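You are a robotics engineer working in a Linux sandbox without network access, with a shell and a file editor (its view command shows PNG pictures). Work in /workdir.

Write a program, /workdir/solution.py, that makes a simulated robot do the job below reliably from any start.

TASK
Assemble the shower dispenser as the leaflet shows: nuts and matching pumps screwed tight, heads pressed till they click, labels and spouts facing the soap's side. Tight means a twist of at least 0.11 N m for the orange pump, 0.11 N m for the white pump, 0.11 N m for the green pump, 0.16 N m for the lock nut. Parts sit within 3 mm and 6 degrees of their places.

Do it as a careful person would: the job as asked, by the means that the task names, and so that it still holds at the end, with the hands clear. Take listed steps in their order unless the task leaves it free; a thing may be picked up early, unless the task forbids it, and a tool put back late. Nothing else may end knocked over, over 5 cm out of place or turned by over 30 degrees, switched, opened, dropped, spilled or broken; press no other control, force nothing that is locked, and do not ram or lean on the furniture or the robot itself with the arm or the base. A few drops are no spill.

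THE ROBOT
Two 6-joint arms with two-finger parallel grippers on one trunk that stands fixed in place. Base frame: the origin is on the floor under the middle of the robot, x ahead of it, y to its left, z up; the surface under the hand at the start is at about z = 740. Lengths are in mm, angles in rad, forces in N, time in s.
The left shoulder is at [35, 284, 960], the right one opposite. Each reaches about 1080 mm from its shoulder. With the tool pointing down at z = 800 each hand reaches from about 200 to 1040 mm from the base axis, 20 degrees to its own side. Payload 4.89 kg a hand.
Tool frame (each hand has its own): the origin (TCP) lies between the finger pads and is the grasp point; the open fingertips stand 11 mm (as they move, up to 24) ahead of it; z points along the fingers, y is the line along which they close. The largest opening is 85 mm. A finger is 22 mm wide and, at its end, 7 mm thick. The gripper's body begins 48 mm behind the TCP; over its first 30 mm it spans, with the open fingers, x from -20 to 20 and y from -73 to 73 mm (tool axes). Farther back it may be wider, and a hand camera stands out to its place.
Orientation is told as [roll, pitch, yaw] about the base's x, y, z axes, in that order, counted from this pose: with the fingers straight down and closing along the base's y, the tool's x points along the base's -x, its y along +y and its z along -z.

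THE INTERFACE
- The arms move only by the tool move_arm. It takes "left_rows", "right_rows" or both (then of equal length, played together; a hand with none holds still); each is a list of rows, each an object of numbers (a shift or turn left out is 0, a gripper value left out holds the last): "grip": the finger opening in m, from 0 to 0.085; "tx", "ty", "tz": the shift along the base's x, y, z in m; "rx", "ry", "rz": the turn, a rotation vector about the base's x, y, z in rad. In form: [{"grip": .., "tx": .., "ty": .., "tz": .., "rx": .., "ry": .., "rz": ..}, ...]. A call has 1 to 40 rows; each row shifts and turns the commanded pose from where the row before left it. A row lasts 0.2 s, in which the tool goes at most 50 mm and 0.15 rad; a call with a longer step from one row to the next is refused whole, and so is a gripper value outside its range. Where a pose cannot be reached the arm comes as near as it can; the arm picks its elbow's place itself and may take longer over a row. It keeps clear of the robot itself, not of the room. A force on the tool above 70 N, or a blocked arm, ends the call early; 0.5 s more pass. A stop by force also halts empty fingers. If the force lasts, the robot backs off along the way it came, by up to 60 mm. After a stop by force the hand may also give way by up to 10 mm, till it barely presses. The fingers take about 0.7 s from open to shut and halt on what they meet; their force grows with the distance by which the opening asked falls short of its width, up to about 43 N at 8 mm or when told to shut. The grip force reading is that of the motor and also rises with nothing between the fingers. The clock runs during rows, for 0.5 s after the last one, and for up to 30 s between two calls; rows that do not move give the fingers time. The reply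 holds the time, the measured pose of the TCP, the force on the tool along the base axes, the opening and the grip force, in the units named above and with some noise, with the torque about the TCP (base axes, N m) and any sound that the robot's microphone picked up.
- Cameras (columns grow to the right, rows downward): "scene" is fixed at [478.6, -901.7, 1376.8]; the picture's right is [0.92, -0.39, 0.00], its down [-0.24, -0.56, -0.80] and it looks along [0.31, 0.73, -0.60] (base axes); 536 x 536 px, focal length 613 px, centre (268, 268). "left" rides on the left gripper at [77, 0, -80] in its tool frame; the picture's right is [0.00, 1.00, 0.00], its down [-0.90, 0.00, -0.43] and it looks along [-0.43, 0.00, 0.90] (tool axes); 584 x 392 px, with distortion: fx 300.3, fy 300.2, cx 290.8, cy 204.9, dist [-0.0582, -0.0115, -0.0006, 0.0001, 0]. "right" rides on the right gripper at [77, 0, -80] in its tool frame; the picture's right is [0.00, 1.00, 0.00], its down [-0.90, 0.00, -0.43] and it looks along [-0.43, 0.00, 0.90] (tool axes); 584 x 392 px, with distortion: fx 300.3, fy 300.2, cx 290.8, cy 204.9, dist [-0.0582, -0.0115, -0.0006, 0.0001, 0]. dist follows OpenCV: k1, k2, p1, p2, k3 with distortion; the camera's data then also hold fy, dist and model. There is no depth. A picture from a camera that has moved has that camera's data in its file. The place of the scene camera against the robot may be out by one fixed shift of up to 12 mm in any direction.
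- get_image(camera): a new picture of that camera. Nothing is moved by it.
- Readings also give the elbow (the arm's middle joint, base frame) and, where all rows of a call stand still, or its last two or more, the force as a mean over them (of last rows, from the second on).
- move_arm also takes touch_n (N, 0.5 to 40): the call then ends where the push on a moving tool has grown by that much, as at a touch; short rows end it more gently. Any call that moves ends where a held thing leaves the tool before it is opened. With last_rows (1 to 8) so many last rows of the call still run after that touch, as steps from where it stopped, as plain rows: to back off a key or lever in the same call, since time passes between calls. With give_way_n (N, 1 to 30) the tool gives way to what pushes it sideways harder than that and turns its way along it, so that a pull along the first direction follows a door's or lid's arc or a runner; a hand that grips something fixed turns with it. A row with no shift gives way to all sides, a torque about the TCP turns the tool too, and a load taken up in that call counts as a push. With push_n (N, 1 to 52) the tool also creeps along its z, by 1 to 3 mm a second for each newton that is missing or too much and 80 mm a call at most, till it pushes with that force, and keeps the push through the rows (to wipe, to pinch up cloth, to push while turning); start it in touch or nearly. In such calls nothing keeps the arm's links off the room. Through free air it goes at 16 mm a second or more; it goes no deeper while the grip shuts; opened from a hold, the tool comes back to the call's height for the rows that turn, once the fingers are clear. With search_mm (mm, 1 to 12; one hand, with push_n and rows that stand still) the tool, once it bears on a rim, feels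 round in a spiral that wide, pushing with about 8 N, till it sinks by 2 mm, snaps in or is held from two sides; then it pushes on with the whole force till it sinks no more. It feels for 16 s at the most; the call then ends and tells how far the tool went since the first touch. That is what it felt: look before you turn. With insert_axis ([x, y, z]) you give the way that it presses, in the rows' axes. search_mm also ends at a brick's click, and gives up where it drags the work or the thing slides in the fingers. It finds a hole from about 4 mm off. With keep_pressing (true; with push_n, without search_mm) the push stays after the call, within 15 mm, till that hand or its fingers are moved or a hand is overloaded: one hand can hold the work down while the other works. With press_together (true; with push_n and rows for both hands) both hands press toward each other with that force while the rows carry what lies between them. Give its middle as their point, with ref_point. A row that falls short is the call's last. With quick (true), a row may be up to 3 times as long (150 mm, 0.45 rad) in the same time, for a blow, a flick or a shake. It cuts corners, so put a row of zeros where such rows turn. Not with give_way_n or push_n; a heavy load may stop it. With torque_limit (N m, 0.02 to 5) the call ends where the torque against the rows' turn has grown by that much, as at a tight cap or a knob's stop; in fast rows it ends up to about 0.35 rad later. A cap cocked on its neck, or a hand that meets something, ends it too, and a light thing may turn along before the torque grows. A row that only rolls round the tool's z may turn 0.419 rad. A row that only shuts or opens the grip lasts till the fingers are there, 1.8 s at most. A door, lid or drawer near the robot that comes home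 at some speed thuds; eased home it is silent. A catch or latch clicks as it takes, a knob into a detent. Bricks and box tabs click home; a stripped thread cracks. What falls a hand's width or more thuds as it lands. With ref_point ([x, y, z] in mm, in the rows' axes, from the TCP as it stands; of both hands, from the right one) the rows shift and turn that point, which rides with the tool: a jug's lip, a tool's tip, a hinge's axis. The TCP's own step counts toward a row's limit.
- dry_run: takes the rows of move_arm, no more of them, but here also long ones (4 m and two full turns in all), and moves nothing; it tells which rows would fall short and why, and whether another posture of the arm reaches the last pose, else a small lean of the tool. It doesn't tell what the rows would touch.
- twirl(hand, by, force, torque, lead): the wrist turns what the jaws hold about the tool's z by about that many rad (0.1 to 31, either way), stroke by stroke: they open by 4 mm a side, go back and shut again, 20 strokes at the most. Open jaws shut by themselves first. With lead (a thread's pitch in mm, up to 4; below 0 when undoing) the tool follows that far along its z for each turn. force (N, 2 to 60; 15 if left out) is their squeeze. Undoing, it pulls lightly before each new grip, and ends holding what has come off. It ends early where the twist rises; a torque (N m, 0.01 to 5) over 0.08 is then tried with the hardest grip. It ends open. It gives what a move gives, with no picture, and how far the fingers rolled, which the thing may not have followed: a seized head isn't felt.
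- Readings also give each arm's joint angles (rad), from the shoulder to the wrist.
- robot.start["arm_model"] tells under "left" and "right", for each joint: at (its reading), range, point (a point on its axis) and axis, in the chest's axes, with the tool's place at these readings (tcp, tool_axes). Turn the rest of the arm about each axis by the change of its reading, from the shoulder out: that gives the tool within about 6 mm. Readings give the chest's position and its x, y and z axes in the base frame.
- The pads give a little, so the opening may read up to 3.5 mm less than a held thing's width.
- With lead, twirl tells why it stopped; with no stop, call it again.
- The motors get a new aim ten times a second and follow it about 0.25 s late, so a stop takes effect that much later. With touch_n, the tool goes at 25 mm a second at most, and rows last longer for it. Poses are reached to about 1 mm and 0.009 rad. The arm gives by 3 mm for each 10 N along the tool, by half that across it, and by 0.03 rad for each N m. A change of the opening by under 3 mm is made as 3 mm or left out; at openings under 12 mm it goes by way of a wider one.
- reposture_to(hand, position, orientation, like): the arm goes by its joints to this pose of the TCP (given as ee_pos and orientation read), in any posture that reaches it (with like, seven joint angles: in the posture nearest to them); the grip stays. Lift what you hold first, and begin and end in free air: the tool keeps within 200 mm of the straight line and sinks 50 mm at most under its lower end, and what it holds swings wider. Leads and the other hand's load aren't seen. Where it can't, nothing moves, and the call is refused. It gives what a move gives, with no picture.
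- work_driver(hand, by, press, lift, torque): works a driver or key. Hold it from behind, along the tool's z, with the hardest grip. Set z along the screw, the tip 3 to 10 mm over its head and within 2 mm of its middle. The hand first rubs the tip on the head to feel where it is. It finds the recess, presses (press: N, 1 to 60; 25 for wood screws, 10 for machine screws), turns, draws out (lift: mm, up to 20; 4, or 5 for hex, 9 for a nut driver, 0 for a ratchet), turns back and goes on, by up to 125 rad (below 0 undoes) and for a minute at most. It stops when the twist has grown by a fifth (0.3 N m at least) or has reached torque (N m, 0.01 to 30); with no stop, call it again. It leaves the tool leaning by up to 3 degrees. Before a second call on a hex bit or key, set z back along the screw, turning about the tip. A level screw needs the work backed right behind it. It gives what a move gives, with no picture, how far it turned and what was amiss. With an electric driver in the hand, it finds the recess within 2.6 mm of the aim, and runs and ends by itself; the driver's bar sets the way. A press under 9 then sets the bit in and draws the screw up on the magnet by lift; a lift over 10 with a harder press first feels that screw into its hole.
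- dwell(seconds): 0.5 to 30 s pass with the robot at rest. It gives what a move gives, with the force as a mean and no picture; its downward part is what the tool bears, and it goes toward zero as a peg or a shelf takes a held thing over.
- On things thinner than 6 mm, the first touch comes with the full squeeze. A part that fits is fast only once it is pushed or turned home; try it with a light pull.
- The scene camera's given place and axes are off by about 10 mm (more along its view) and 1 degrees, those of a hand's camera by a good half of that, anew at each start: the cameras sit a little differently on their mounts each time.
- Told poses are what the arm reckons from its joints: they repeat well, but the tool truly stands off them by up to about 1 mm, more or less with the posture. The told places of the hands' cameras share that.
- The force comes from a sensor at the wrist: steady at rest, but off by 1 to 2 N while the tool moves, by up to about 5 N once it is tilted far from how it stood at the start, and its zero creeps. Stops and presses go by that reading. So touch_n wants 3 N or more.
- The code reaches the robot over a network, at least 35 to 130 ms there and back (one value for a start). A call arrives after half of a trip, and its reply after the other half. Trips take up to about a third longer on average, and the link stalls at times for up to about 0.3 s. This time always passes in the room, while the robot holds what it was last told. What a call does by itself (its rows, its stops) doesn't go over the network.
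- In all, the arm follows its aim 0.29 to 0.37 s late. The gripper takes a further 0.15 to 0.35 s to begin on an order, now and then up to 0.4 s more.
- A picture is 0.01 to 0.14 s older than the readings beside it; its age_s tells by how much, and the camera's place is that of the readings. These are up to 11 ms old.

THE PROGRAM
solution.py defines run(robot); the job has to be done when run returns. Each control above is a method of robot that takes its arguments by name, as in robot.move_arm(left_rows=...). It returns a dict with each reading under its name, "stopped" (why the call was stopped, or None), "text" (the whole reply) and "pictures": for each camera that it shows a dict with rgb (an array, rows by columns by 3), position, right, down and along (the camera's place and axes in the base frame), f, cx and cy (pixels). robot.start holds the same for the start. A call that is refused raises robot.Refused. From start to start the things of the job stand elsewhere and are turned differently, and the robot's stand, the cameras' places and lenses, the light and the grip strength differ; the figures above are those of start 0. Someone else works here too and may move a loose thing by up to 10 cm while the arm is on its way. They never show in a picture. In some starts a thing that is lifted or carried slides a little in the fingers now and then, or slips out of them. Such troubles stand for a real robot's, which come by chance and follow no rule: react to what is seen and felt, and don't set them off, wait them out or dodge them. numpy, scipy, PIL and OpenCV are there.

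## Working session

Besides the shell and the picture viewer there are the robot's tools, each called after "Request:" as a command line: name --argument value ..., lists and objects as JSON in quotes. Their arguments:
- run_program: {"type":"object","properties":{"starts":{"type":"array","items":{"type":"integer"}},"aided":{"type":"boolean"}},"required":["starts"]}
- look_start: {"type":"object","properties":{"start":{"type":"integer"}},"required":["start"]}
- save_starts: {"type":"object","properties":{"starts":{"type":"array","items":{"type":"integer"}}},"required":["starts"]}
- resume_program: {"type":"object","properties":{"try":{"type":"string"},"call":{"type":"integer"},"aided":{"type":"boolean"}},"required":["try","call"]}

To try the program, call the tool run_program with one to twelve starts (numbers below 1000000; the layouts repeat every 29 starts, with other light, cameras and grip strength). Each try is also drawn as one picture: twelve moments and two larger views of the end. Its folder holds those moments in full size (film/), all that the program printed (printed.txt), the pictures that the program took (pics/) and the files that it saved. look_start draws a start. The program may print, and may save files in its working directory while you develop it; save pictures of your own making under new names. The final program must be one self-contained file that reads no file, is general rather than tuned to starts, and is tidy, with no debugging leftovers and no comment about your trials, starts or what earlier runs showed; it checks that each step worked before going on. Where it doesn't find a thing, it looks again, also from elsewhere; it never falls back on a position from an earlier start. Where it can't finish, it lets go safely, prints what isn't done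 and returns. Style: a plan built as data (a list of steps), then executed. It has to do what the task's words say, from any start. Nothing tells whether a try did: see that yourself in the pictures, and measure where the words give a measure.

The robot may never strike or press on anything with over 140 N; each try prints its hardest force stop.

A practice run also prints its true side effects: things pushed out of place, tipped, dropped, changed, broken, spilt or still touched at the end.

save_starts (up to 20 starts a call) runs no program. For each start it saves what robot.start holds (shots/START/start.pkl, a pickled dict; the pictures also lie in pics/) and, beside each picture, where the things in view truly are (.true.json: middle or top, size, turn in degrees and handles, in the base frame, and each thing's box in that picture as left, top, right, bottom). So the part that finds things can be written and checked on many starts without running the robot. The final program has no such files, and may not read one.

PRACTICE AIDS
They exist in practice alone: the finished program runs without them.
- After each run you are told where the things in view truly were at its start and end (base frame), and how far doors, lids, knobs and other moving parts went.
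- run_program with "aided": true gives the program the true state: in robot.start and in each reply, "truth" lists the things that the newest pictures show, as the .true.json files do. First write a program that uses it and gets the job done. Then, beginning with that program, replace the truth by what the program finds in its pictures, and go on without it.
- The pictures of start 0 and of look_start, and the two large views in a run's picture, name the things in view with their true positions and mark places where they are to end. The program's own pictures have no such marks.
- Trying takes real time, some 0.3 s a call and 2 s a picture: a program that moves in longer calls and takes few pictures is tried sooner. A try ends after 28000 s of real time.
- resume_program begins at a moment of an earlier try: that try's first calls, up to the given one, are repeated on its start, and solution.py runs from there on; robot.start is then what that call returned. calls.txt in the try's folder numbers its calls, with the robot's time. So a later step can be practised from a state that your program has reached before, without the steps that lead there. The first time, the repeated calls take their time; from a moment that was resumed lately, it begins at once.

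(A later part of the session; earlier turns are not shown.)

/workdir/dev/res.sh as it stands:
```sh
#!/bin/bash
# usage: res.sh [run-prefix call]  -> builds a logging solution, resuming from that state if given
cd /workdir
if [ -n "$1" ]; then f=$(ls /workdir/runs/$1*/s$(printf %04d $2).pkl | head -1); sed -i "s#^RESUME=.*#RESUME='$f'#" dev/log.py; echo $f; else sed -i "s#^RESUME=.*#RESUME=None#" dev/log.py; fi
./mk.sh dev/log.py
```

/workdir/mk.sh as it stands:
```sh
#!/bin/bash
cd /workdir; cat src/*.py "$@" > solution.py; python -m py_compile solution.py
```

```bash
cd /workdir; cat src/k_job.py
```

```text
# ---------------------------------------------------------------- moving and looking

def note(*words):
    pass


# Poses from which a hand looks over its half of the table: x, y outward from that half's middle, z, yaw, pitch.
TOUR = ((700, 200, 1040, 0, 0), (820, 180, 1040, 0, -0.15), (720, 0, 1040, 0.8, 0), (620, 0, 1000, 0, -0.35),
        (740, 0, 1060, 0, 0.3), (700, -200, 1040, 0, 0), (800, -200, 1040, -0.3, -0.15), (720, 0, 1040, -0.8, 0),
        (780, 0, 1010, -1.7, 0), (880, -200, 1040, -2.45, 0), (900, -20, 1040, -2.45, 0), (900, 170, 1040, -2.45, 0))
HALVES = {"left": 150.0, "right": -360.0}
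LABELLED = 0.65  # the evidence above which a side bears the label


class Lookout:
    """Moves the hands about and keeps track of where things are."""

    def __init__(self, robot):
        link = Link(robot)
        self.hands = [Hand(link, name) for name in HANDS]
        self.world = World([Thing(KINDS[name]) for name in INVENTORY])
        self.tours = 0

    def park(self, hand):
        goal = tool_pose(430, hand.side * 560, 1120)
        if distance(hand.pose, goal) > 20:
            path = route(self.world, hand, goal)
            if not path:
                raise Failed("the hand has no way back")
            hand.move(path)

    def visit(self, hand, goals, opening=None, room=8.0):
        """Goes to the first of these poses to which there is a clear path. Tells if there was one."""
        for goal in goals:
            path = route(self.world, hand, goal, opening or 0.0, room)
            if path:
                self.park(self.hands[hand is self.hands[0]])
                hand.move(path, opening)
                return True
        return False

    def travel(self, hand, goal, opening=None):
        if not self.visit(hand, [goal], opening, room=-1.0):
            raise Failed("there is no clear path")

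    def look_down(self, hand, point, near, opening=None):
        """A view from straight above the point, the hand turned as in the pose `near`; none if it can't get there."""
        if hand.load and hand.load.thing.kind.labelled and tilts_of(near) > 0.3:
            return []  # an open bottle stays upright
        heading = np.arctan2(near[1, 1], near[0, 1]) - np.pi / 2
        over = tool_pose(*point, heading) @ shift(x=-CAMERA[0])
        goals = [hand.arm.within_reach(shift(z=up) @ over) for up in (80, 120, 160, 200)]
        return [hand.look()] if self.visit(hand, goals, opening) else []

    def look_at(self, hands, point, outward):
        """A view of a point on a face that looks this way; none if none of these hands gets there."""
        poses = vantages(self.world, point, outward)
        return next(([hand.look()] for hand in hands if self.visit(hand, poses)), [])

    def tour(self):
        """Views of the whole table, each time from other places. The first tour calibrates the cameras."""
        views, swing = [], np.sin(2.0 * self.tours)
        for hand in self.hands[::-1]:
            own = []
            for x, y, z, yaw, pitch in TOUR:
                pose = tool_pose(x, HALVES[hand.name] + hand.side * y + 60 * swing, z, hand.side * yaw + 0.3 * swing, pitch)
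                if self.visit(hand, [hand.arm.within_reach(shift(z=up) @ pose) for up in (0, 50)], OPEN):
                    own.append(hand.look())
            if not self.tours:
                hand.mount = calibrate(own)
                for view in own:
                    view.remount(hand.mount)
            wood = table_colour(own)
            for view in own:
                view.wood = wood
            views += own
        self.tours += 1
        return views

    def survey(self):
        """Looks over the table, and finds what is lost or no longer where it was."""
        world, views = self.world, self.tour()
        for thing in [thing for thing in world.placed() if thing.seat is None and thing.kind.name in INVENTORY]:
            others = world.bodies(thing)
            pose, share = thing.kind.fit(thing.pose, nearest(views, thing.middle, others), 2.0, others)
            note("verify", thing.kind.name, (pose - thing.pose)[:3, 3].round(1), round(share, 2))
            world.place(thing, pose if share > thing.kind.clear - 0.1 else None)
        lost = [thing for thing in world.things if thing.pose is None and thing.seat is None]
        self.find(lost, views)
        if any(thing.pose is None for thing in lost):
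            views += self.tour()
            self.find(lost, views)
        for thing in lost:
            note("found", thing.kind.name, thing.pose is not None and (thing.pose[:3, 3].round(1), round(np.degrees(yaw_of(thing.pose)))))
            if thing.kind.labelled and thing.pose is not None:
                self.find_label(thing, views)

    def find(self, lost, views):
        world = self.world
        finder = Finder(views, world)
        finder.find([thing for thing in lost if thing.kind.name in ("rack", "bar")])
        if world.rack.pose is None:
            return
        if not world.table:
            world.wall, world.side = finder.bounds()
            world.things += [Thing(KINDS["bar rest"], shift(*bar.pose[:2, 3], TABLE) @ turn(z=yaw_of(bar.pose)))
                             for bar in world.named("bar") if bar.pose is not None]
        finder.find(lost)
        finder.find(lost, fallen=True)
        world.table = world.table or [thing.pose[:2, 3] for thing in world.placed()]

    def find_label(self, bottle, views):
        """Turns the bottle's frame so that its label is toward -y."""
        bodies = self.world.bodies(bottle)
        evidence = label_evidence(bottle, views, bodies)
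        for side in np.flatnonzero(np.isnan(evidence)):
            if np.isnan(evidence).sum() > 1 and not (evidence > LABELLED).any():
                face = bottle.pose @ turn(z=side * np.pi / 2)
                views = views + self.look_at(self.hands[::-1], carry(face, (0, -25, 50)), -face[:3, 1])
                evidence = label_evidence(bottle, views, bodies)
        note("label", bottle.kind.name, evidence.round(2))
        bottle.pose = bottle.pose @ turn(z=np.nan_to_num(evidence, nan=LABELLED).argmax() * np.pi / 2)

    def measure(self, thing, views, reach=4.0):
        """Fits the thing to these close views. It must be there in the newest one that would show it."""
        kind, others = thing.kind, self.world.bodies(thing)
        views = [view for view in views if in_sight(view, trace(view, kind.shape, thing.pose)[0], others).sum() > 30]
        if views:
            pose = kind.fit(thing.pose, views, reach, others)[0]
            share = kind.fit(pose, views[-1:], 0.5, others)[1]
            note("measure", kind.name, len(views), (pose - thing.pose)[:3, 3].round(2), rotation_between(thing.pose, pose).round(3), round(share, 2))
            if share < kind.clear - 0.25:
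                raise Failed(f"the {kind.name} is not where it was")
            self.world.place(thing, pose)


# ---------------------------------------------------------------- taking things and setting them down

class Handler(Lookout):
    """Takes things from the table and puts them back."""

    pull = 0  # how far the rack is about to be drawn toward the robot

    def close_in(self, thing, hand, grasp):
        """Shuts the fingers on the thing. Returns the tool's pose that was meant."""
        views = self.look_down(hand, thing.top, thing.pose @ grasp.pose, grasp.wide)
        self.travel(hand, thing.pose @ grasp.pose @ shift(z=-STANDOFF), grasp.wide)
        self.measure(thing if thing.seat is None else self.world.rack, views + [hand.look()])
        goal = thing.pose @ grasp.pose
        hand.move(line(hand.aim, goal @ shift(z=-STANDOFF / 2)))
        if hand.feel(goal, 8) and distance(hand.pose, goal) > 2.5:
            raise Failed(f"the fingers met something on their way round the {thing.kind.name}")
        hand.grip(grasp.width - 10)
        note("gripped", thing.kind.name, hand.opening, hand.force, (inverse(goal) @ hand.pose)[:3, 3].round(2))
        if hand.opening < grasp.width - 5:
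            thing.pose = thing.seat = None
        if abs(hand.opening - grasp.width + 1) > 4:
            raise Failed(f"the fingers missed the {thing.kind.name}")
        return goal

    def take(self, thing, way):
        hand, grasp = way.hand, way.grasp
        note("take", thing.kind.name, hand.name, "tilts", tilts_of(thing.pose @ grasp.pose).round(2), tilts_of(way.goal @ grasp.pose).round(2), "width", grasp.width, "to", way.goal[:3, 3].round())
        off = inverse(self.close_in(thing, hand, grasp)) @ hand.pose
        hold = inverse(grasp.pose @ shift(x=off[0, 3], z=off[2, 3]) @ turn(y=off[0, 2]))
        hand.load = Load(thing, grasp, hold, hand.look())
        rise = RISE if thing.seat is None else thing.kind.entry
        thing.pose = thing.seat = None
        hand.move([hand.arm.within_reach(pose) for pose in line(hand.aim, shift(z=rise) @ hand.aim, 8)], rest=0)

    def withdraw(self, hand, opening):
        """Opens the fingers and draws them straight back."""
        hand.load = None
        hand.grip(opening)
        hand.move([hand.arm.within_reach(pose) for pose in line(hand.aim, hand.aim @ shift(z=-STANDOFF), 15)])

    def set_down(self, hand, pose):
        load = hand.load
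        self.travel(hand, hand.arm.within_reach(shift(z=RISE) @ pose @ inverse(load.hold)))
        hand.look()
        hand.move(line(hand.aim, shift(z=RISE - 5) @ pose @ inverse(load.hold)))
        hand.feel(shift(z=-3) @ pose @ inverse(load.hold), 4, 3)
        load.thing.pose = pose
        self.withdraw(hand, load.grasp.loose)

    def clear(self, things, depth=0):
        """Sets these things aside."""
        if things is None or depth > 2:
            raise Failed("there is no room for the hand")
        for thing in things:
            self.set_aside(thing, self.free(thing, depth + 1))

    def free(self, thing, depth=0):
        """The costs of taking the thing, once what hinders that has been set aside."""
        def costs(world):
            return taking_costs(world, self.hands, thing)

        self.clear(hinderers(self.world, thing, thing.middle, costs), depth)
        return costs(self.world)

    def way_aside(self, thing, taking, onward=None):
        way = stopover(self.world.changed(more=self.foreseen(self.pull)), self.hands, thing, taking, onward)
        if way is None:
            raise Failed(f"there is no place to set the {thing.kind.name} down")
        return way

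    def set_aside(self, thing, taking, onward=None):
        way = self.way_aside(thing, taking, onward)
        self.take(thing, way)
        self.set_down(way.hand, way.goal)

    def put_back(self, hand):
        """Sets what the hand holds down where it lay, or, if that has been tried, on a free spot."""
        load = hand.load
        pose, load.origin = load.origin, None
        if pose is None:
            held = [[other is hand and grasp is load.grasp for grasp in load.thing.kind.grasps] for other in self.hands]
            pose = self.way_aside(load.thing, np.where(held, 0, np.inf)).goal
        self.set_down(hand, pose)

    def foreseen(self, pull):
        """The rack along its way if it is drawn this far, and then the plan's parts as they will stand."""
        rack = self.world.rack
        way = line(rack.pose, shift(x=-pull) @ rack.pose)
        return ([Thing(rack.kind, pose, shift()) for pose in way]
                + [Thing(KINDS[step.part], way[-1] @ step.seat, step.seat) for step in PLAN if step.action != "draw"])

    def fetch(self, name, seat):
        """Takes a part of this name so that it can be seated, by way of a stopover if need be."""
        world, hands = self.world, self.hands
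        for _ in range(4):
            askew = world.at(name, seat)
            parts = [askew] if askew else [thing for thing in world.loose() if thing.kind.name == name]
            if not parts or world.rack.pose is None:
                raise Failed(f"no {name} or no rack is in sight")
            goal = world.rack.pose @ seat

            def seating(world):
                return seating_costs(world, hands, parts[0], goal)

            self.clear(hinderers(world, parts[0], goal[:3, 3], seating))
            onward = seating(world.changed(without=parts))
            takings = {thing: taking_costs(world, hands, thing) for thing in parts}
            thing = min(parts, key=lambda part: ((takings[part] + onward).min(), takings[part].min()))
            taking = self.free(thing)
            way = cheapest(hands, thing, taking + seating_costs(world, hands, thing, goal), alike(thing.kind, goal))
            if way:
                self.take(thing, way)
                return way
            self.set_aside(thing, taking, onward.min(0))
        raise Failed(f"the {name} can't be taken to its seat")

    def empty_hands(self):
        """Puts back what the hands hold, and draws them out from between the things."""
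        for hand in self.hands:
            load = hand.load
            if load and hand.opening > load.grasp.width - 5:
                self.put_back(hand)
            elif load or hand.pose[2, 3] < TABLE + TALLEST + FAR:
                self.withdraw(hand, hand.opening + 8)


# ---------------------------------------------------------------- the plan

@dataclass(eq=False)
class Step:
    action: str  # a method of Job
    part: str
    seat: np.ndarray  # the part's pose in the rack's frame when the step is done
    lead: float = 0.0  # of its thread
    torque: float = 0.0
    play: float = 4.0  # how far to the side the part may show; all but the soap are guided by their seats

    def __str__(self):
        return f"{self.action} the {self.part} at x = {self.seat[0, 3]:.0f} mm of the rack"


POCKETS = tuple(zip(COLOURS, (-PITCH, 0.0, PITCH)))
PLAN = (*(Step("lay", colour + " bottle", shift(x, 0, FLOOR)) for colour, x in POCKETS),
        Step("lay", "bar", shift(0, 0, FLOOR + SHOULDER)),
        Step("draw", "white bottle", shift(0, 0, FLOOR)),
        *(Step("screw", "nut", shift(x, 0, NUT_SEAT), lead=1.0, torque=0.22) for x in (-POST, POST)),
        *(Step("screw", colour + " pump", shift(x, 0, PUMP_SEAT), lead=3.6, torque=0.16) for colour, x in POCKETS),
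        *(Step("press", "head", shift(x, 0, HEAD_SEAT)) for _, x in POCKETS),
        Step("lay", "dish", shift(0, TRAY, FLOOR)),
        Step("lay", "soap", shift(0, TRAY, SOAP_SEAT), play=2.2))
PUSHES = (15, 25, 35, 45, 52)  # the forces with which a head is pressed till it clicks
ATTEMPTS = 8
MOST_PULL = 98  # how far the rack may be drawn toward the robot
SLACK = 5  # how far the hand goes before the rack follows


class Job(Handler):
    """Carries out the plan's steps."""

    def make_room(self):
        """Sets aside what lies in the rack's way, and what the growing dispenser would hem in."""
        world, hands = self.world, self.hands
        if world.rack.pose is None:
            raise Failed("the rack is not in sight")
        foreseen = self.foreseen(self.pull)
        for thing in world.loose():
            last = max(number for number, part in enumerate(foreseen) if part.kind is thing.kind)
            bare = world.changed(without=world.loose(), more=[thing])
            swept = self.pull and World(foreseen).gaps(carry_spheres(thing.pose, thing.kind.shape.spheres))[0] < 6
            hemmed = not possible(taking_costs(bare.changed(more=foreseen[:last]), hands, thing))
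            if swept or hemmed and possible(taking_costs(bare, hands, thing)):
                self.set_aside(thing, self.free(thing))

    def buildable(self, pull):
        """Whether a hand gets to every open seat if the rack is drawn this far."""
        world = self.world
        built = world.changed(without=[thing for thing in world.things if thing.kind.grasps or thing is world.rack])
        for part in self.foreseen(pull):
            if part.kind.grasps and not world.at(part.kind.name, part.seat):
                if not possible(seating_costs(built, self.hands, part, part.pose)):
                    return False
            built.things.append(part)
        return True

    def draw(self, step):
        """If some seats are out of reach, draws the rack toward the robot by a part that stands in it."""
        world = self.world
        self.pull = next((pull for pull in range(0, MOST_PULL, 7) if self.buildable(pull - 7)), 0)
        note("pull", self.pull)
        if self.pull:
            self.make_room()
            thing = world.at(step.part, step.seat)
            way = cheapest(self.hands, thing, grasp_costs(world, self.hands, thing, [thing.pose], 0, 0.3, 0.6), [thing.pose])
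            if way is None:
                raise Failed("the rack can't be drawn nearer")
            start = self.close_in(thing, way.hand, way.grasp)
            way.hand.move(line(start, shift(x=-self.pull - SLACK) @ start, 4))
            world.place(world.rack, shift(x=-self.pull) @ world.rack.pose)
            self.pull = 0
            self.withdraw(way.hand, way.grasp.loose)
            self.measure(world.rack, [way.hand.look()])
            self.make_room()

    def bring(self, step):
        """Holds the step's part over its seat; one that slid on the way is taken anew. Returns way and views."""
        kind = KINDS[step.part]
        for regrips in range(3, -1, -1):
            way = self.fetch(step.part, step.seat)
            hand, load = way.hand, way.hand.load
            views = self.look_down(hand, way.goal[:3, 3] + UP * 10, way.goal @ inverse(load.hold))
            if not (load.slid and regrips):
                self.travel(hand, hand.arm.within_reach(shift(z=kind.perch + kind.entry) @ way.goal @ inverse(load.hold)))
                views.append(hand.look())
            if not (load.slid and regrips):
                return way, views
            self.put_back(hand)

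    def insert(self, step):
        """Sets the step's part on its seat, or on its thread or stem. Returns the way; the fingers still hold it."""
        world, kind = self.world, KINDS[step.part]
        way, views = self.bring(step)
        hand, load, seat = way.hand, way.hand.load, inverse(world.rack.pose) @ way.goal
        self.measure(world.rack, views, 2.0)
        home = world.rack.pose @ seat
        if kind.mate:
            home, share = fit_edges(kind.mate, home, views, (1, 1, 0, 0, 0, 0))
            note("mate", (home - world.rack.pose @ seat)[:3, 3].round(2), round(share, 2))
        goal, before = home @ inverse(load.hold), np.inf
        above = shift(z=kind.perch + kind.entry) @ goal
        hand.move(line(hand.aim, above, 10))
        while True:
            hand.feel(shift(z=goal[2, 3] - 3 - hand.aim[2, 3]) @ hand.aim, 4, 3)
            note("lowered", (hand.pose - goal)[:3, 3].round(2))
            height = hand.pose[2, 3] - goal[2, 3]
            if height < kind.perch + max(kind.drop, 3):
                world.mount(load.thing, shift(z=np.clip(height, 0, kind.perch)) @ inverse(world.rack.pose) @ home)
                hand.load = None
                return way
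            if height > before - 2:
                hand.move(line(hand.aim, shift(z=above[2, 3] - hand.aim[2, 3]) @ hand.aim, 10))
                raise Failed(f"the {step.part} does not go in")
            before = height
            hand.search(8, 3)

    def hold_upright(self, step):
        """Gets the step's part onto its thread or stem, and the fingers round it from straight above."""
        world = self.world
        if not world.at(step.part, step.seat):
            way = self.insert(step)
            if tilts_of(way.hand.pose) < 0.03:
                return way
            self.withdraw(way.hand, way.grasp.loose)
        thing = world.at(step.part, step.seat)
        way = upright_way(world, self.hands, thing)
        if way is None:
            raise Failed(f"the {step.part} can't be gripped from above")
        world.mount(thing, inverse(world.rack.pose) @ way.goal)
        self.close_in(thing, way.hand, way.grasp)
        way.hand.feel(shift(z=-9) @ way.hand.aim, 4, 2)
        return way

    def inspect(self, step, way):
        """Lets go of the step's part and checks, also from the front, that it sits on its seat."""
        world, hand, kind = self.world, way.hand, KINDS[step.part]
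        thing, rack = world.at(step.part, step.seat), world.rack
        self.withdraw(hand, way.grasp.loose)
        front = carry(rack.pose @ step.seat, (0, kind.shape.low[1] - 3, kind.shape.high[2]))
        views = [hand.look()] + self.look_at([hand], front, -rack.pose[:3, 1])
        self.measure(rack, views, 2.0)
        spread, others = (1.5, 1.5, 2.5, 0.01, 0.01, max(0.05, 2 * kind.swivel) * (kind.turns < 3)), world.bodies(thing)
        home = shift(z=step.seat[2, 3] - thing.seat[2, 3]) @ thing.pose
        pose, share = max((fit_edges(kind.shape, shift(z=up) @ home, views, spread, others) for up in {0, kind.perch}),
                          key=lambda fit: fit[1])
        world.mount(thing, inverse(rack.pose) @ shift(*pose[:3, 3]) @ turn(z=yaw_of(pose)))
        note("inspect", step.part, len(views), (thing.seat - step.seat)[:3, 3].round(2), rotation_between(home, pose).round(3), round(share, 2))
        if share < kind.clear - 0.3:
            thing.pose = thing.seat = None
            raise Failed(f"the {step.part} is not on its seat")
        if kind.labelled and label_evidence(thing, views, others)[0] < LABELLED / 2:
            self.find_label(thing, views)
            world.mount(thing, inverse(rack.pose) @ thing.pose)
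        x, y, z = (thing.seat - step.seat)[:3, 3]
        askew = wrap(kind.turns * yaw_of(thing.seat)) / kind.turns if kind.turns < 3 else 0
        if np.hypot(x, y) > step.play or abs(z) > 3.3 or abs(askew) > 0.085:
            raise Failed(f"the {step.part} does not sit right")

    def lay(self, step):
        self.inspect(step, self.insert(step))

    def screw(self, step):
        way = self.hold_upright(step)
        hand, home = way.hand, (self.world.rack.pose @ step.seat @ way.grasp.pose)[2, 3]
        for _ in range(6):
            left = (hand.pose[2, 3] - home) / step.lead * 2 * np.pi
            stopped = hand.twirl(float(np.clip(left + 2, 6, 31)), step.torque, step.lead * bool(left > -2))
            note("twirled", round(hand.pose[2, 3] - home, 2))
            if stopped:
                break
        self.inspect(step, way)
        if "torque" not in str(stopped):
            raise Failed(f"the {step.part} is not screwed tight")

    def press(self, step):
        way = self.hold_upright(step)
        hand, askew = way.hand, yaw_of(self.world.at(step.part, step.seat).seat)
        if abs(askew) > 0.03:
            hand.roll(askew, 0.05)
        if not any(hand.push(force) for force in PUSHES):
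            self.withdraw(hand, way.grasp.loose)
            hand.grip(0)
            hand.feel(hand.aim @ shift(z=STANDOFF), 4)
            any(hand.push(force) for force in PUSHES[1:])
        self.inspect(step, way)

    def attempt(self, action, *arguments):
        """Does this, and after a mishap looks round and does it again."""
        for number in range(ATTEMPTS):
            try:
                if number:
                    self.empty_hands()
                    self.survey()
                return action(*arguments)
            except Failed as failure:
                print(f"Mishap: {failure}")
        raise Failed("too many mishaps")

    def leave(self):
        """Lets go of everything and takes the hands out of the way."""
        for action in (self.empty_hands, *(partial(self.park, hand) for hand in self.hands)):
            try:
                action()
            except Failed as failure:
                print(f"Mishap: {failure}")


def run(robot):
    job, steps = Job(robot), list(PLAN)
    try:
        job.survey()
        job.attempt(job.make_room)
        while steps:
            job.attempt(getattr(job, steps[0].action), steps[0])
            steps.pop(0)
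    except Failed as failure:
        print(f"Giving up ({failure}). Not done: {'; '.join(map(str, steps))}")
    job.leave()
```

```bash
cd /workdir; cat src/h_hand.py src/g_world.py; cat dev/log.py
```

```text
# ---------------------------------------------------------------- the hands

CAMERA = np.array([77.0, 0.0, -80.0])  # in the tool frame


def gripper_spheres(opening):
    """Spheres (x, y, z, radius) in the tool frame that cover fingers, knuckles, body and camera."""
    inner, tip = opening / 2, fingertip(opening)
    half = [(x * (0.85 if z < 5 else 1), inner + 3.5, tip - z, 3.6)
            for x in (-7.5, -2.5, 2.5, 7.5) for z in (3.6, 8.5, 15, 22, 29, 36)]
    half += [(0, inner + 7, tip - 14, 7), (0, inner + 8, tip - 24, 8), (0, inner + 10, tip - 34, 10),
             (0, inner + 14, tip - 46, 17), (0, 45 + inner / 4, -64, 23), (0, 26, -68, 23), (0, 44, -90, 25)]
    middle = [(0, 0, -69, 22), (0, 0, -105, 44), (0, 0, -135, 44), (-42, 0, -104, 27), (-42, 0, -128, 27),
              (85, 0, -92, 30), (58, 0, -112, 20)]
    return np.array(half + [(x, -y, z, r) for x, y, z, r in half] + middle)


class Link:
    """The robot, with the newest value of each of its readings."""

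    def __init__(self, robot):
        self.robot, self.readings = robot, dict(robot.start)

    def call(self, control, **arguments):
        try:
            reply = getattr(self.robot, control)(**arguments)
        except self.robot.Refused as refusal:
            raise Failed(f"{control} was refused: {refusal}") from refusal
        self.readings.update(reply)
        return reply


class Load:
    """A thing in the fingers."""

    def __init__(self, thing, grasp, hold, view):
        self.thing, self.grasp = thing, grasp
        self.origin = thing.pose if thing.seat is None else None  # where it lay on the table
        self.hold = self.first_hold = hold  # its pose in the tool frame
        self.first_seen = self.seen(view, hold)[0]
        self.slid = False

    def seen(self, view, guess):
        """The pose in the tool frame at which the thing shows, and how well."""
        kind, frame = self.thing.kind, view.tool @ shift(z=fingertip(view.opening) - 6)
        pose, share = fit_edges(kind.shape, view.tool @ guess, [view], (2, 0.3, 2, 0.005, 0.05, kind.swivel), (), frame)
        return inverse(view.tool) @ pose, share

    def follow(self, view):
        """Notes a slide in the fingers, by comparing the thing with how it showed at first."""
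        seen, share = self.seen(view, self.hold @ inverse(self.first_hold) @ self.first_seen)
        apart = edges_apart(view, self.thing.kind.shape, view.tool @ self.first_seen, view.tool @ seen)
        self.slid = apart > 1.0 or share < 0.45
        note("  seen", self.thing.kind.name, (seen - self.first_seen)[:3, 3].round(2), rotation_between(self.first_seen, seen).round(3), round(share, 2), "apart", round(apart, 2), "SLID" * bool(self.slid))
        self.hold = seen @ inverse(self.first_seen) @ self.first_hold if self.slid else self.first_hold


class Hand:
    def __init__(self, link, name):
        self.link, self.name = link, name
        self.side = 1 if name == "left" else -1
        self.arm = Kinematics(link.readings["arm_model"][name], np.array(link.readings["chest position"]))
        self.mount = np.eye(4)  # the error of the camera's told place on the hand
        self.aim = self.pose  # the commanded pose, from which rows count
        self.load = None

    @property
    def pose(self):
        pose = shift(*self.link.readings[self.name + "_ee_pos"])
        angles = self.link.readings[self.name + "_orientation"]
        pose[:3, :3] = Rotation.from_euler("xyz", angles).as_matrix() @ DOWN[:3, :3]
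        return pose

    @property
    def opening(self):
        return float(np.clip(self.link.readings[self.name + "_gripper_width"], 0, 86))

    @property
    def force(self):
        return np.array(self.link.readings[self.name + "_wrist_force"])

    def spheres(self, poses, opening):
        """Spheres that cover hand and arm at each of these poses, and which poses are within reach."""
        poses = np.asarray(poses).reshape(-1, 4, 4)
        joints, fine = self.arm.joints(poses)
        centres, radii = self.arm.bulk(joints)
        arm = np.concatenate([centres, np.broadcast_to(radii[:, None] + 8, (*centres.shape[:2], 1))], 2)
        return np.concatenate([carry_spheres(poses, gripper_spheres(opening)), arm], 1), fine

    def rows(self, rows, **options):
        """Plays these rows and returns the last reply, which tells if they were stopped."""
        for first in range(0, len(rows), 40):
            reply = self.link.call("move_arm", **{self.name + "_rows": rows[first:first + 40]}, **options)
            if reply["stopped"]:
                break
        astray = distance(self.aim, self.pose) > 3 or np.linalg.norm(rotation_between(self.aim, self.pose)) > 0.03
        if reply["stopped"] or astray:
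            self.aim = self.pose
        return reply

    def follow(self, poses, grip=None, rest=2, **options):
        """Goes through these poses, a row each, and stays for `rest` rows."""
        rows = []
        for pose in poses:
            step = np.r_[(pose - self.aim)[:3, 3] / 1000, rotation_between(self.aim, pose)]
            rows.append(dict(zip(("tx", "ty", "tz", "rx", "ry", "rz"), step.tolist())))
            self.aim = pose
        rows += [{"tz": 0.0}] * rest
        if grip is not None:
            rows[0] = {**rows[0], "grip": grip / 1000}
        return self.rows(rows, **options)

    def move(self, poses, grip=None, rest=2):
        """Goes through these poses in free air."""
        reply = self.follow(poses, grip, rest)
        if reply["stopped"]:
            raise Failed(reply["stopped"])
        self.aim = between(self.aim, self.pose, 0.3)

    def feel(self, goal, force, step=5.0):
        """Goes straight toward the goal till something pushes back with that force. Tells if something did."""
        start = self.aim
        reply = self.follow(line(start, goal, step), rest=0, touch_n=force)
        if reply["stopped"] and "row's line" in reply["stopped"]:
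            way = (goal - start)[:3, 3]
            self.aim = between(start, goal, (self.pose - start)[:3, 3] @ way / (way @ way))
        note("feel", reply["stopped"] and reply["stopped"][:60], (self.pose - goal)[:3, 3].round(2), self.force)
        return bool(reply["stopped"])

    def search(self, force, width):
        """Feels round for an opening below the held thing and presses it in."""
        reply = self.rows([{"tz": 0.0}] * 3, push_n=force, search_mm=width, insert_axis=[0, 0, -1])
        note("search", [v for k, v in reply.items() if "first touch" in k], (reply["stopped"] or "")[30:70], self.force)
        self.aim = self.pose

    def twirl(self, by, torque, lead):
        """Screws what is between the fingers down. Returns why that stopped early, or None."""
        reply = self.link.call("twirl", hand=self.name, by=by, force=15, torque=torque, lead=lead)
        self.aim = self.pose
        return reply["stopped"]

    def roll(self, angle, torque):
        """Rolls the tool till it meets this torque."""
        self.follow(line(self.aim, self.aim @ turn(z=angle), angle=0.02), torque_limit=torque)

    def grip(self, opening):
        return self.rows([{"grip": min(opening, OPEN) / 1000}])

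    def push(self, force):
        """Pushes along the tool with this force. Tells if something snapped in."""
        reply = self.rows([{"tz": 0.0}] * 4, push_n=force)
        note("push", force, self.pose[:3, 3], self.force, reply.get("heard"))
        self.aim = self.pose
        return "snap" in str(reply.get("heard"))

    def look(self):
        """A new view. A thing in the fingers is measured in it and then masked out."""
        picture = self.link.call("get_image", camera=self.name)["pictures"][self.name]
        view = View(picture, self.pose, self.opening, self.mount)
        if self.load:
            self.load.follow(view)
            view.free &= ~view.cover(self.load.thing.kind.shape.solids, view.tool @ self.load.hold)
        return view


# ---------------------------------------------------------------- the things of the job

@dataclass(eq=False)
class Grasp:
    pose: np.ndarray  # of the tool in the thing's frame
    width: float
    cost: float
    seats: bool  # it is firm and exact enough for seating the thing

    @property
    def wide(self):
        return min(self.width + 14, OPEN)

    @property
    def loose(self):
        return min(self.width + 8, OPEN)


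def grasps(height, width, yaws, depths, tilts=range(-45, 46, 15), sides=(0,), frame=shift(), cost=0.0):
    """Ways to close on a thing at this height, the fingertips reaching past it by one of the depths.

    Those with a cost of their own only serve to shift the thing on the table.
    """
    return [Grasp(frame @ shift(z=height) @ turn(z=np.radians(yaw)) @ shift(x=side) @ turn(y=np.radians(tilt)) @ DOWN
                  @ shift(z=depth - fingertip(width)), width, cost + 0.05 * rank + 0.01 * abs(side), not cost)
            for yaw in yaws for tilt in tilts for side in sides for rank, depth in enumerate(depths)]


@dataclass(eq=False)
class Kind:
    name: str
    shape: Shape
    grasps: list = ()
    rests: tuple = (shift(),)  # how it lies on the table, and how else after a fall
    turns: int = 1  # how many turns about z leave it alike
    labelled: bool = False  # only a label tells its four sides apart
    clear: float = 0.7  # the share of its edges that shows in most light
    swivel: float = 0.005  # how far it may turn about the tool's axis between the fingers
    entry: float = 0.0  # from how far above its seat it is lowered
    drop: float = 0.0  # how far above its seat it may be let go
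    lean: float = 1.4  # how far the tool may lean when it sets it there
    perch: float = 0.0  # how far above its seat it stands till it is screwed or pressed home
    mate: Shape = None  # what it goes onto, in the seat's frame

    def fit(self, pose, views, reach, others):
        """The pose, up to about `reach` from this one along the table, that fits the views best, and how well."""
        radius = np.linalg.norm(np.ptp(carry(pose, self.shape.points)[:, :2], axis=0)) / 2
        if abs(pose[2, 2]) > 0.9:
            return fit_edges(self.shape, pose, views, (reach, reach, 0, 0, 0, reach / radius), others)
        frame = shift(*pose[:3, 3]) @ turn(z=np.arctan2(pose[1, 2], pose[0, 2]))  # lying, maybe propped up
        return fit_edges(self.shape, pose, views, (reach, reach, 0.8 * reach, 0, reach / 60, reach / radius), others, frame)


COLOURS = ("orange", "white", "green")
LYING = turn(y=np.pi / 2)
QUARTERS = range(0, 360, 90)
FINE_TILTS = range(-40, 41, 8)
ACROSS = [side * tilt for tilt in range(45, 136, 15) for side in (1, -1)]
PUMP_GRASPS = (grasps(0, 2 * COLLAR, (0, 180), (10, 7), range(-150, 151, 15))
               + grasps(0, 2 * COLLAR, (-15, 15, 165, 195), (6,), ACROSS, cost=1)
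               + grasps(11, 17.8, (90, 270), (3,), range(-16, 17, 8), frame=inverse(LYING), cost=3)
               + grasps(-23, 10, (0, 180), (7,), ACROSS, cost=1.5))
KINDS = {kind.name: kind for kind in (
    Kind("rack", RACK),
    Kind("holder", HOLDER, turns=2, clear=0.58),
    Kind("bar rest", BAR_REST, turns=2),
    *(Kind(colour + " bottle", bottle_shape(colour), grasps(90, 47.4, QUARTERS, (14, 9)),
           (shift(), shift(z=23.6) @ LYING), labelled=True, entry=75) for colour in COLOURS),
    Kind("bar", BAR, grasps(2.5, 39.6, (0, 180), (4, 1), range(-30, 31, 10)), (shift(z=11.5), shift()),
         turns=2, entry=42, drop=2.5),
    Kind("nut", NUT, grasps(7, 23.5, range(0, 360, 20), (4.5, 3, 1.5), range(-30, 31, 15)), (shift(), shift(z=11.7) @ LYING),
         turns=6, clear=0.8, entry=25, lean=0.02, perch=6, mate=STUD),
    *(Kind(colour + " pump", pump_shape(colour), PUMP_GRASPS, (shift(z=COLLAR) @ LYING,),
           turns=24, entry=72, perch=15.5, mate=NECK) for colour in COLOURS),
    Kind("head", HEAD, grasps(15, 23.8, [side * yaw for yaw in range(62, 119, 14) for side in (1, -1)], (8,)),
         swivel=0.08, entry=20, lean=0.02, perch=5.9, mate=STEM),
    Kind("dish", DISH, grasps(13, 74.2, (90, 270), (4.5, 3), FINE_TILTS, (0, -8, 8)) + grasps(11, 53.6, (0, 180), (5,)),
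         turns=2, clear=0.62, entry=25, drop=1.5),
    Kind("soap", SOAP, grasps(15, 60.8, (90, 270), (4,), FINE_TILTS, (0, -6, 6)) + grasps(15, 39.2, (0, 180), (4,)),
         turns=2, entry=30, drop=5))}
INVENTORY = ("rack", "bar", "orange bottle", "green bottle", "white bottle", "dish", "soap", "holder",
             "head", "head", "head", "orange pump", "green pump", "nut", "nut", "white pump")
TALLEST, STANDS = 190.0, 275.0  # the heights of the finished dispenser and of the stands behind it


@dataclass(eq=False)
class Thing:
    kind: Kind
    pose: np.ndarray = None  # None while it is in a hand or lost
    seat: np.ndarray = None  # its pose in the rack's frame, once it is mounted

    @property
    def middle(self):
        return carry(self.pose, self.kind.shape.middle)

    @property
    def top(self):
        return np.r_[self.middle[:2], carry(self.pose, self.kind.shape.points)[:, 2].max()]


@dataclass(eq=False)
class World:
    """What is known to lie on the table."""
    things: list
    table: list = ()  # points (x, y) that are known to be on the table
    wall: tuple = ((0.0,), (2000.0,))  # for some y, the x at which the stands at the back begin
    side: float = -np.inf  # the y at which the side table begins

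    @property
    def rack(self):
        return self.named("rack")[0]

    def wall_at(self, y):
        return np.interp(y, *self.wall)

    def named(self, name):
        return [thing for thing in self.things if thing.kind.name == name]

    def placed(self, *skip):
        return [thing for thing in self.things if thing.pose is not None and thing not in skip]

    def loose(self):
        """The parts that lie on the table."""
        return [thing for thing in self.placed() if thing.kind.grasps and thing.seat is None]

    def bodies(self, *skip):
        return [(thing.kind.shape, thing.pose) for thing in self.placed(*skip)]

    def changed(self, without=(), more=()):
        """A world like this one in which to try something out."""
        return replace(self, things=[thing for thing in self.things if thing not in without] + list(more))

    def place(self, thing, pose):
        """Notes where the thing is, or that it is lost. What is mounted goes with the rack."""
        thing.pose = pose
        for part in self.things if thing is self.rack else ():
            if part.seat is not None:
                part.pose = None if pose is None else pose @ part.seat

    def mount(self, thing, seat):
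        thing.pose, thing.seat = self.rack.pose @ seat, seat

    def at(self, name, seat):
        """The thing of this name that is mounted at this seat or stands over it, or None."""
        return next((thing for thing in self.named(name)
                     if thing.seat is not None and abs(thing.seat - seat)[:2, 3].max() < 10), None)

    def gaps(self, spheres, *skip):
        """For each set of spheres, the least distance from the things and the stands."""
        height = spheres[..., 2] - spheres[..., 3] - TABLE
        recess = np.clip(0.15 * (spheres[..., 2] - TABLE), 0, 35)
        gaps = np.maximum(self.wall_at(spheres[..., 1]) + recess - spheres[..., 0] - spheres[..., 3], height - STANDS + 18)
        low = height < TALLEST + FAR
        near = spheres[low]
        gaps[low] = np.min([gaps[low]] + [shape.gaps(pose, near) for shape, pose in self.bodies(*skip)], 0)
        return gaps.min(-1).clip(max=FAR)


def heights(spheres):
    """For each set of spheres, the least distance from the table."""
    return (spheres[..., 2] - spheres[..., 3]).min(-1) - TABLE

import pickle,time,os
np.set_printoptions(suppress=True,linewidth=200,precision=2,legacy='1.25')
RESUME=None
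_S={'n':0}
def note(*w): print(f"[{_S['n']} {_S['job'].hands[0].link.readings['time_s']:.0f}s]",*w,flush=True)
_call=Link.call
def call(self,control,**a):
    _S['n']+=1
    r=_call(self,control,**a)
    if control not in('move_arm','get_image') or r.get('heard') or (r.get('stopped') and 'touch_n' not in a):
        h=a.get('hand') or [k for k in a if k.endswith('_rows')][0][:-5]
        note(control,{k:v for k,v in a.items() if not k.endswith('_rows')},'->',r[h+'_ee_pos'],r[h+'_orientation'],r[h+'_gripper_width'],{k:r[k] for k in ('heard','fingers rolled','strokes','stopped') if r.get(k)})
    if control=='get_image': self.pic=r['pictures'][a['camera']]
    return r
Link.call=call
_look=Hand.look
def look(self):
    v=_look(self);p=dict(self.link.pic);p['rgb']=cv2.imencode('.png',p['rgb'])[1]
    th=[(t.kind.name,t.pose) for t in _S['job'].world.placed()]+([(self.load.thing.kind.name,self.pose@self.load.hold)] if self.load else [])
    pickle.dump(dict(pic=p,tool=self.pose,opening=self.opening,mount=self.mount,hand=self.name,things=th),open(f"v{_S['n']:04d}.pkl",'wb'))
    return v
Hand.look=look
_init=Lookout.__init__
def init(self,robot):
    global PLAN_FROM
    _S['job']=self
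    if RESUME:
        st=pickle.load(open(RESUME,'rb'));robot.start.setdefault('arm_model',st['model']);_S['n']=st['n']
    _init(self,robot)
    if RESUME:
        self.world=World([Thing(KINDS[n],p,s) for n,p,s in st['things']],st['table'],st['wall'],st['side']);self.tours=st['tours'];_S['skip']=st['done']
        for h,m in zip(self.hands,st['mounts']): h.mount=m
        real=self.survey
        def once(): self.survey=real
        self.survey=once
Lookout.__init__=init
_attempt=Job.attempt
def attempt(self,action,*a):
    _S['done']=_S.get('done',0)+1
    if _S['done']<=_S.get('skip',0): return
    W=self.world
    pickle.dump(dict(things=[(t.kind.name,t.pose,t.seat) for t in W.things],mounts=[h.mount for h in self.hands],wall=W.wall,side=W.side,table=W.table,tours=self.tours,n=_S['n'],done=_S['done']-1,model=self.hands[0].link.readings['arm_model']),open(f"s{_S['n']:04d}.pkl",'wb'))
    note('=====',action.__name__,*a)
    return _attempt(self,action,*a)
Job.attempt=attempt
_run=run
def run(robot):
    import contextlib,sys
    class T:
        def write(s,x):
            f.write(x);f.flush()
            if x.startswith(('Mishap','Giving','Not ','Done')): out.write(f"[{_S['n']}] {x}\n")
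        def flush(s): pass
    out=sys.stdout;f=open('log.txt','w');t0=time.time()
    with contextlib.redirect_stdout(T()): _run(robot)
    print(f"calls {_S['n']}, real {time.time()-t0:.0f}s, cpu {time.process_time():.0f}s")
```

```bash
cd /workdir; dev/res.sh; wc solution.py
```

```text
 1856 10939 91644 solution.py
```

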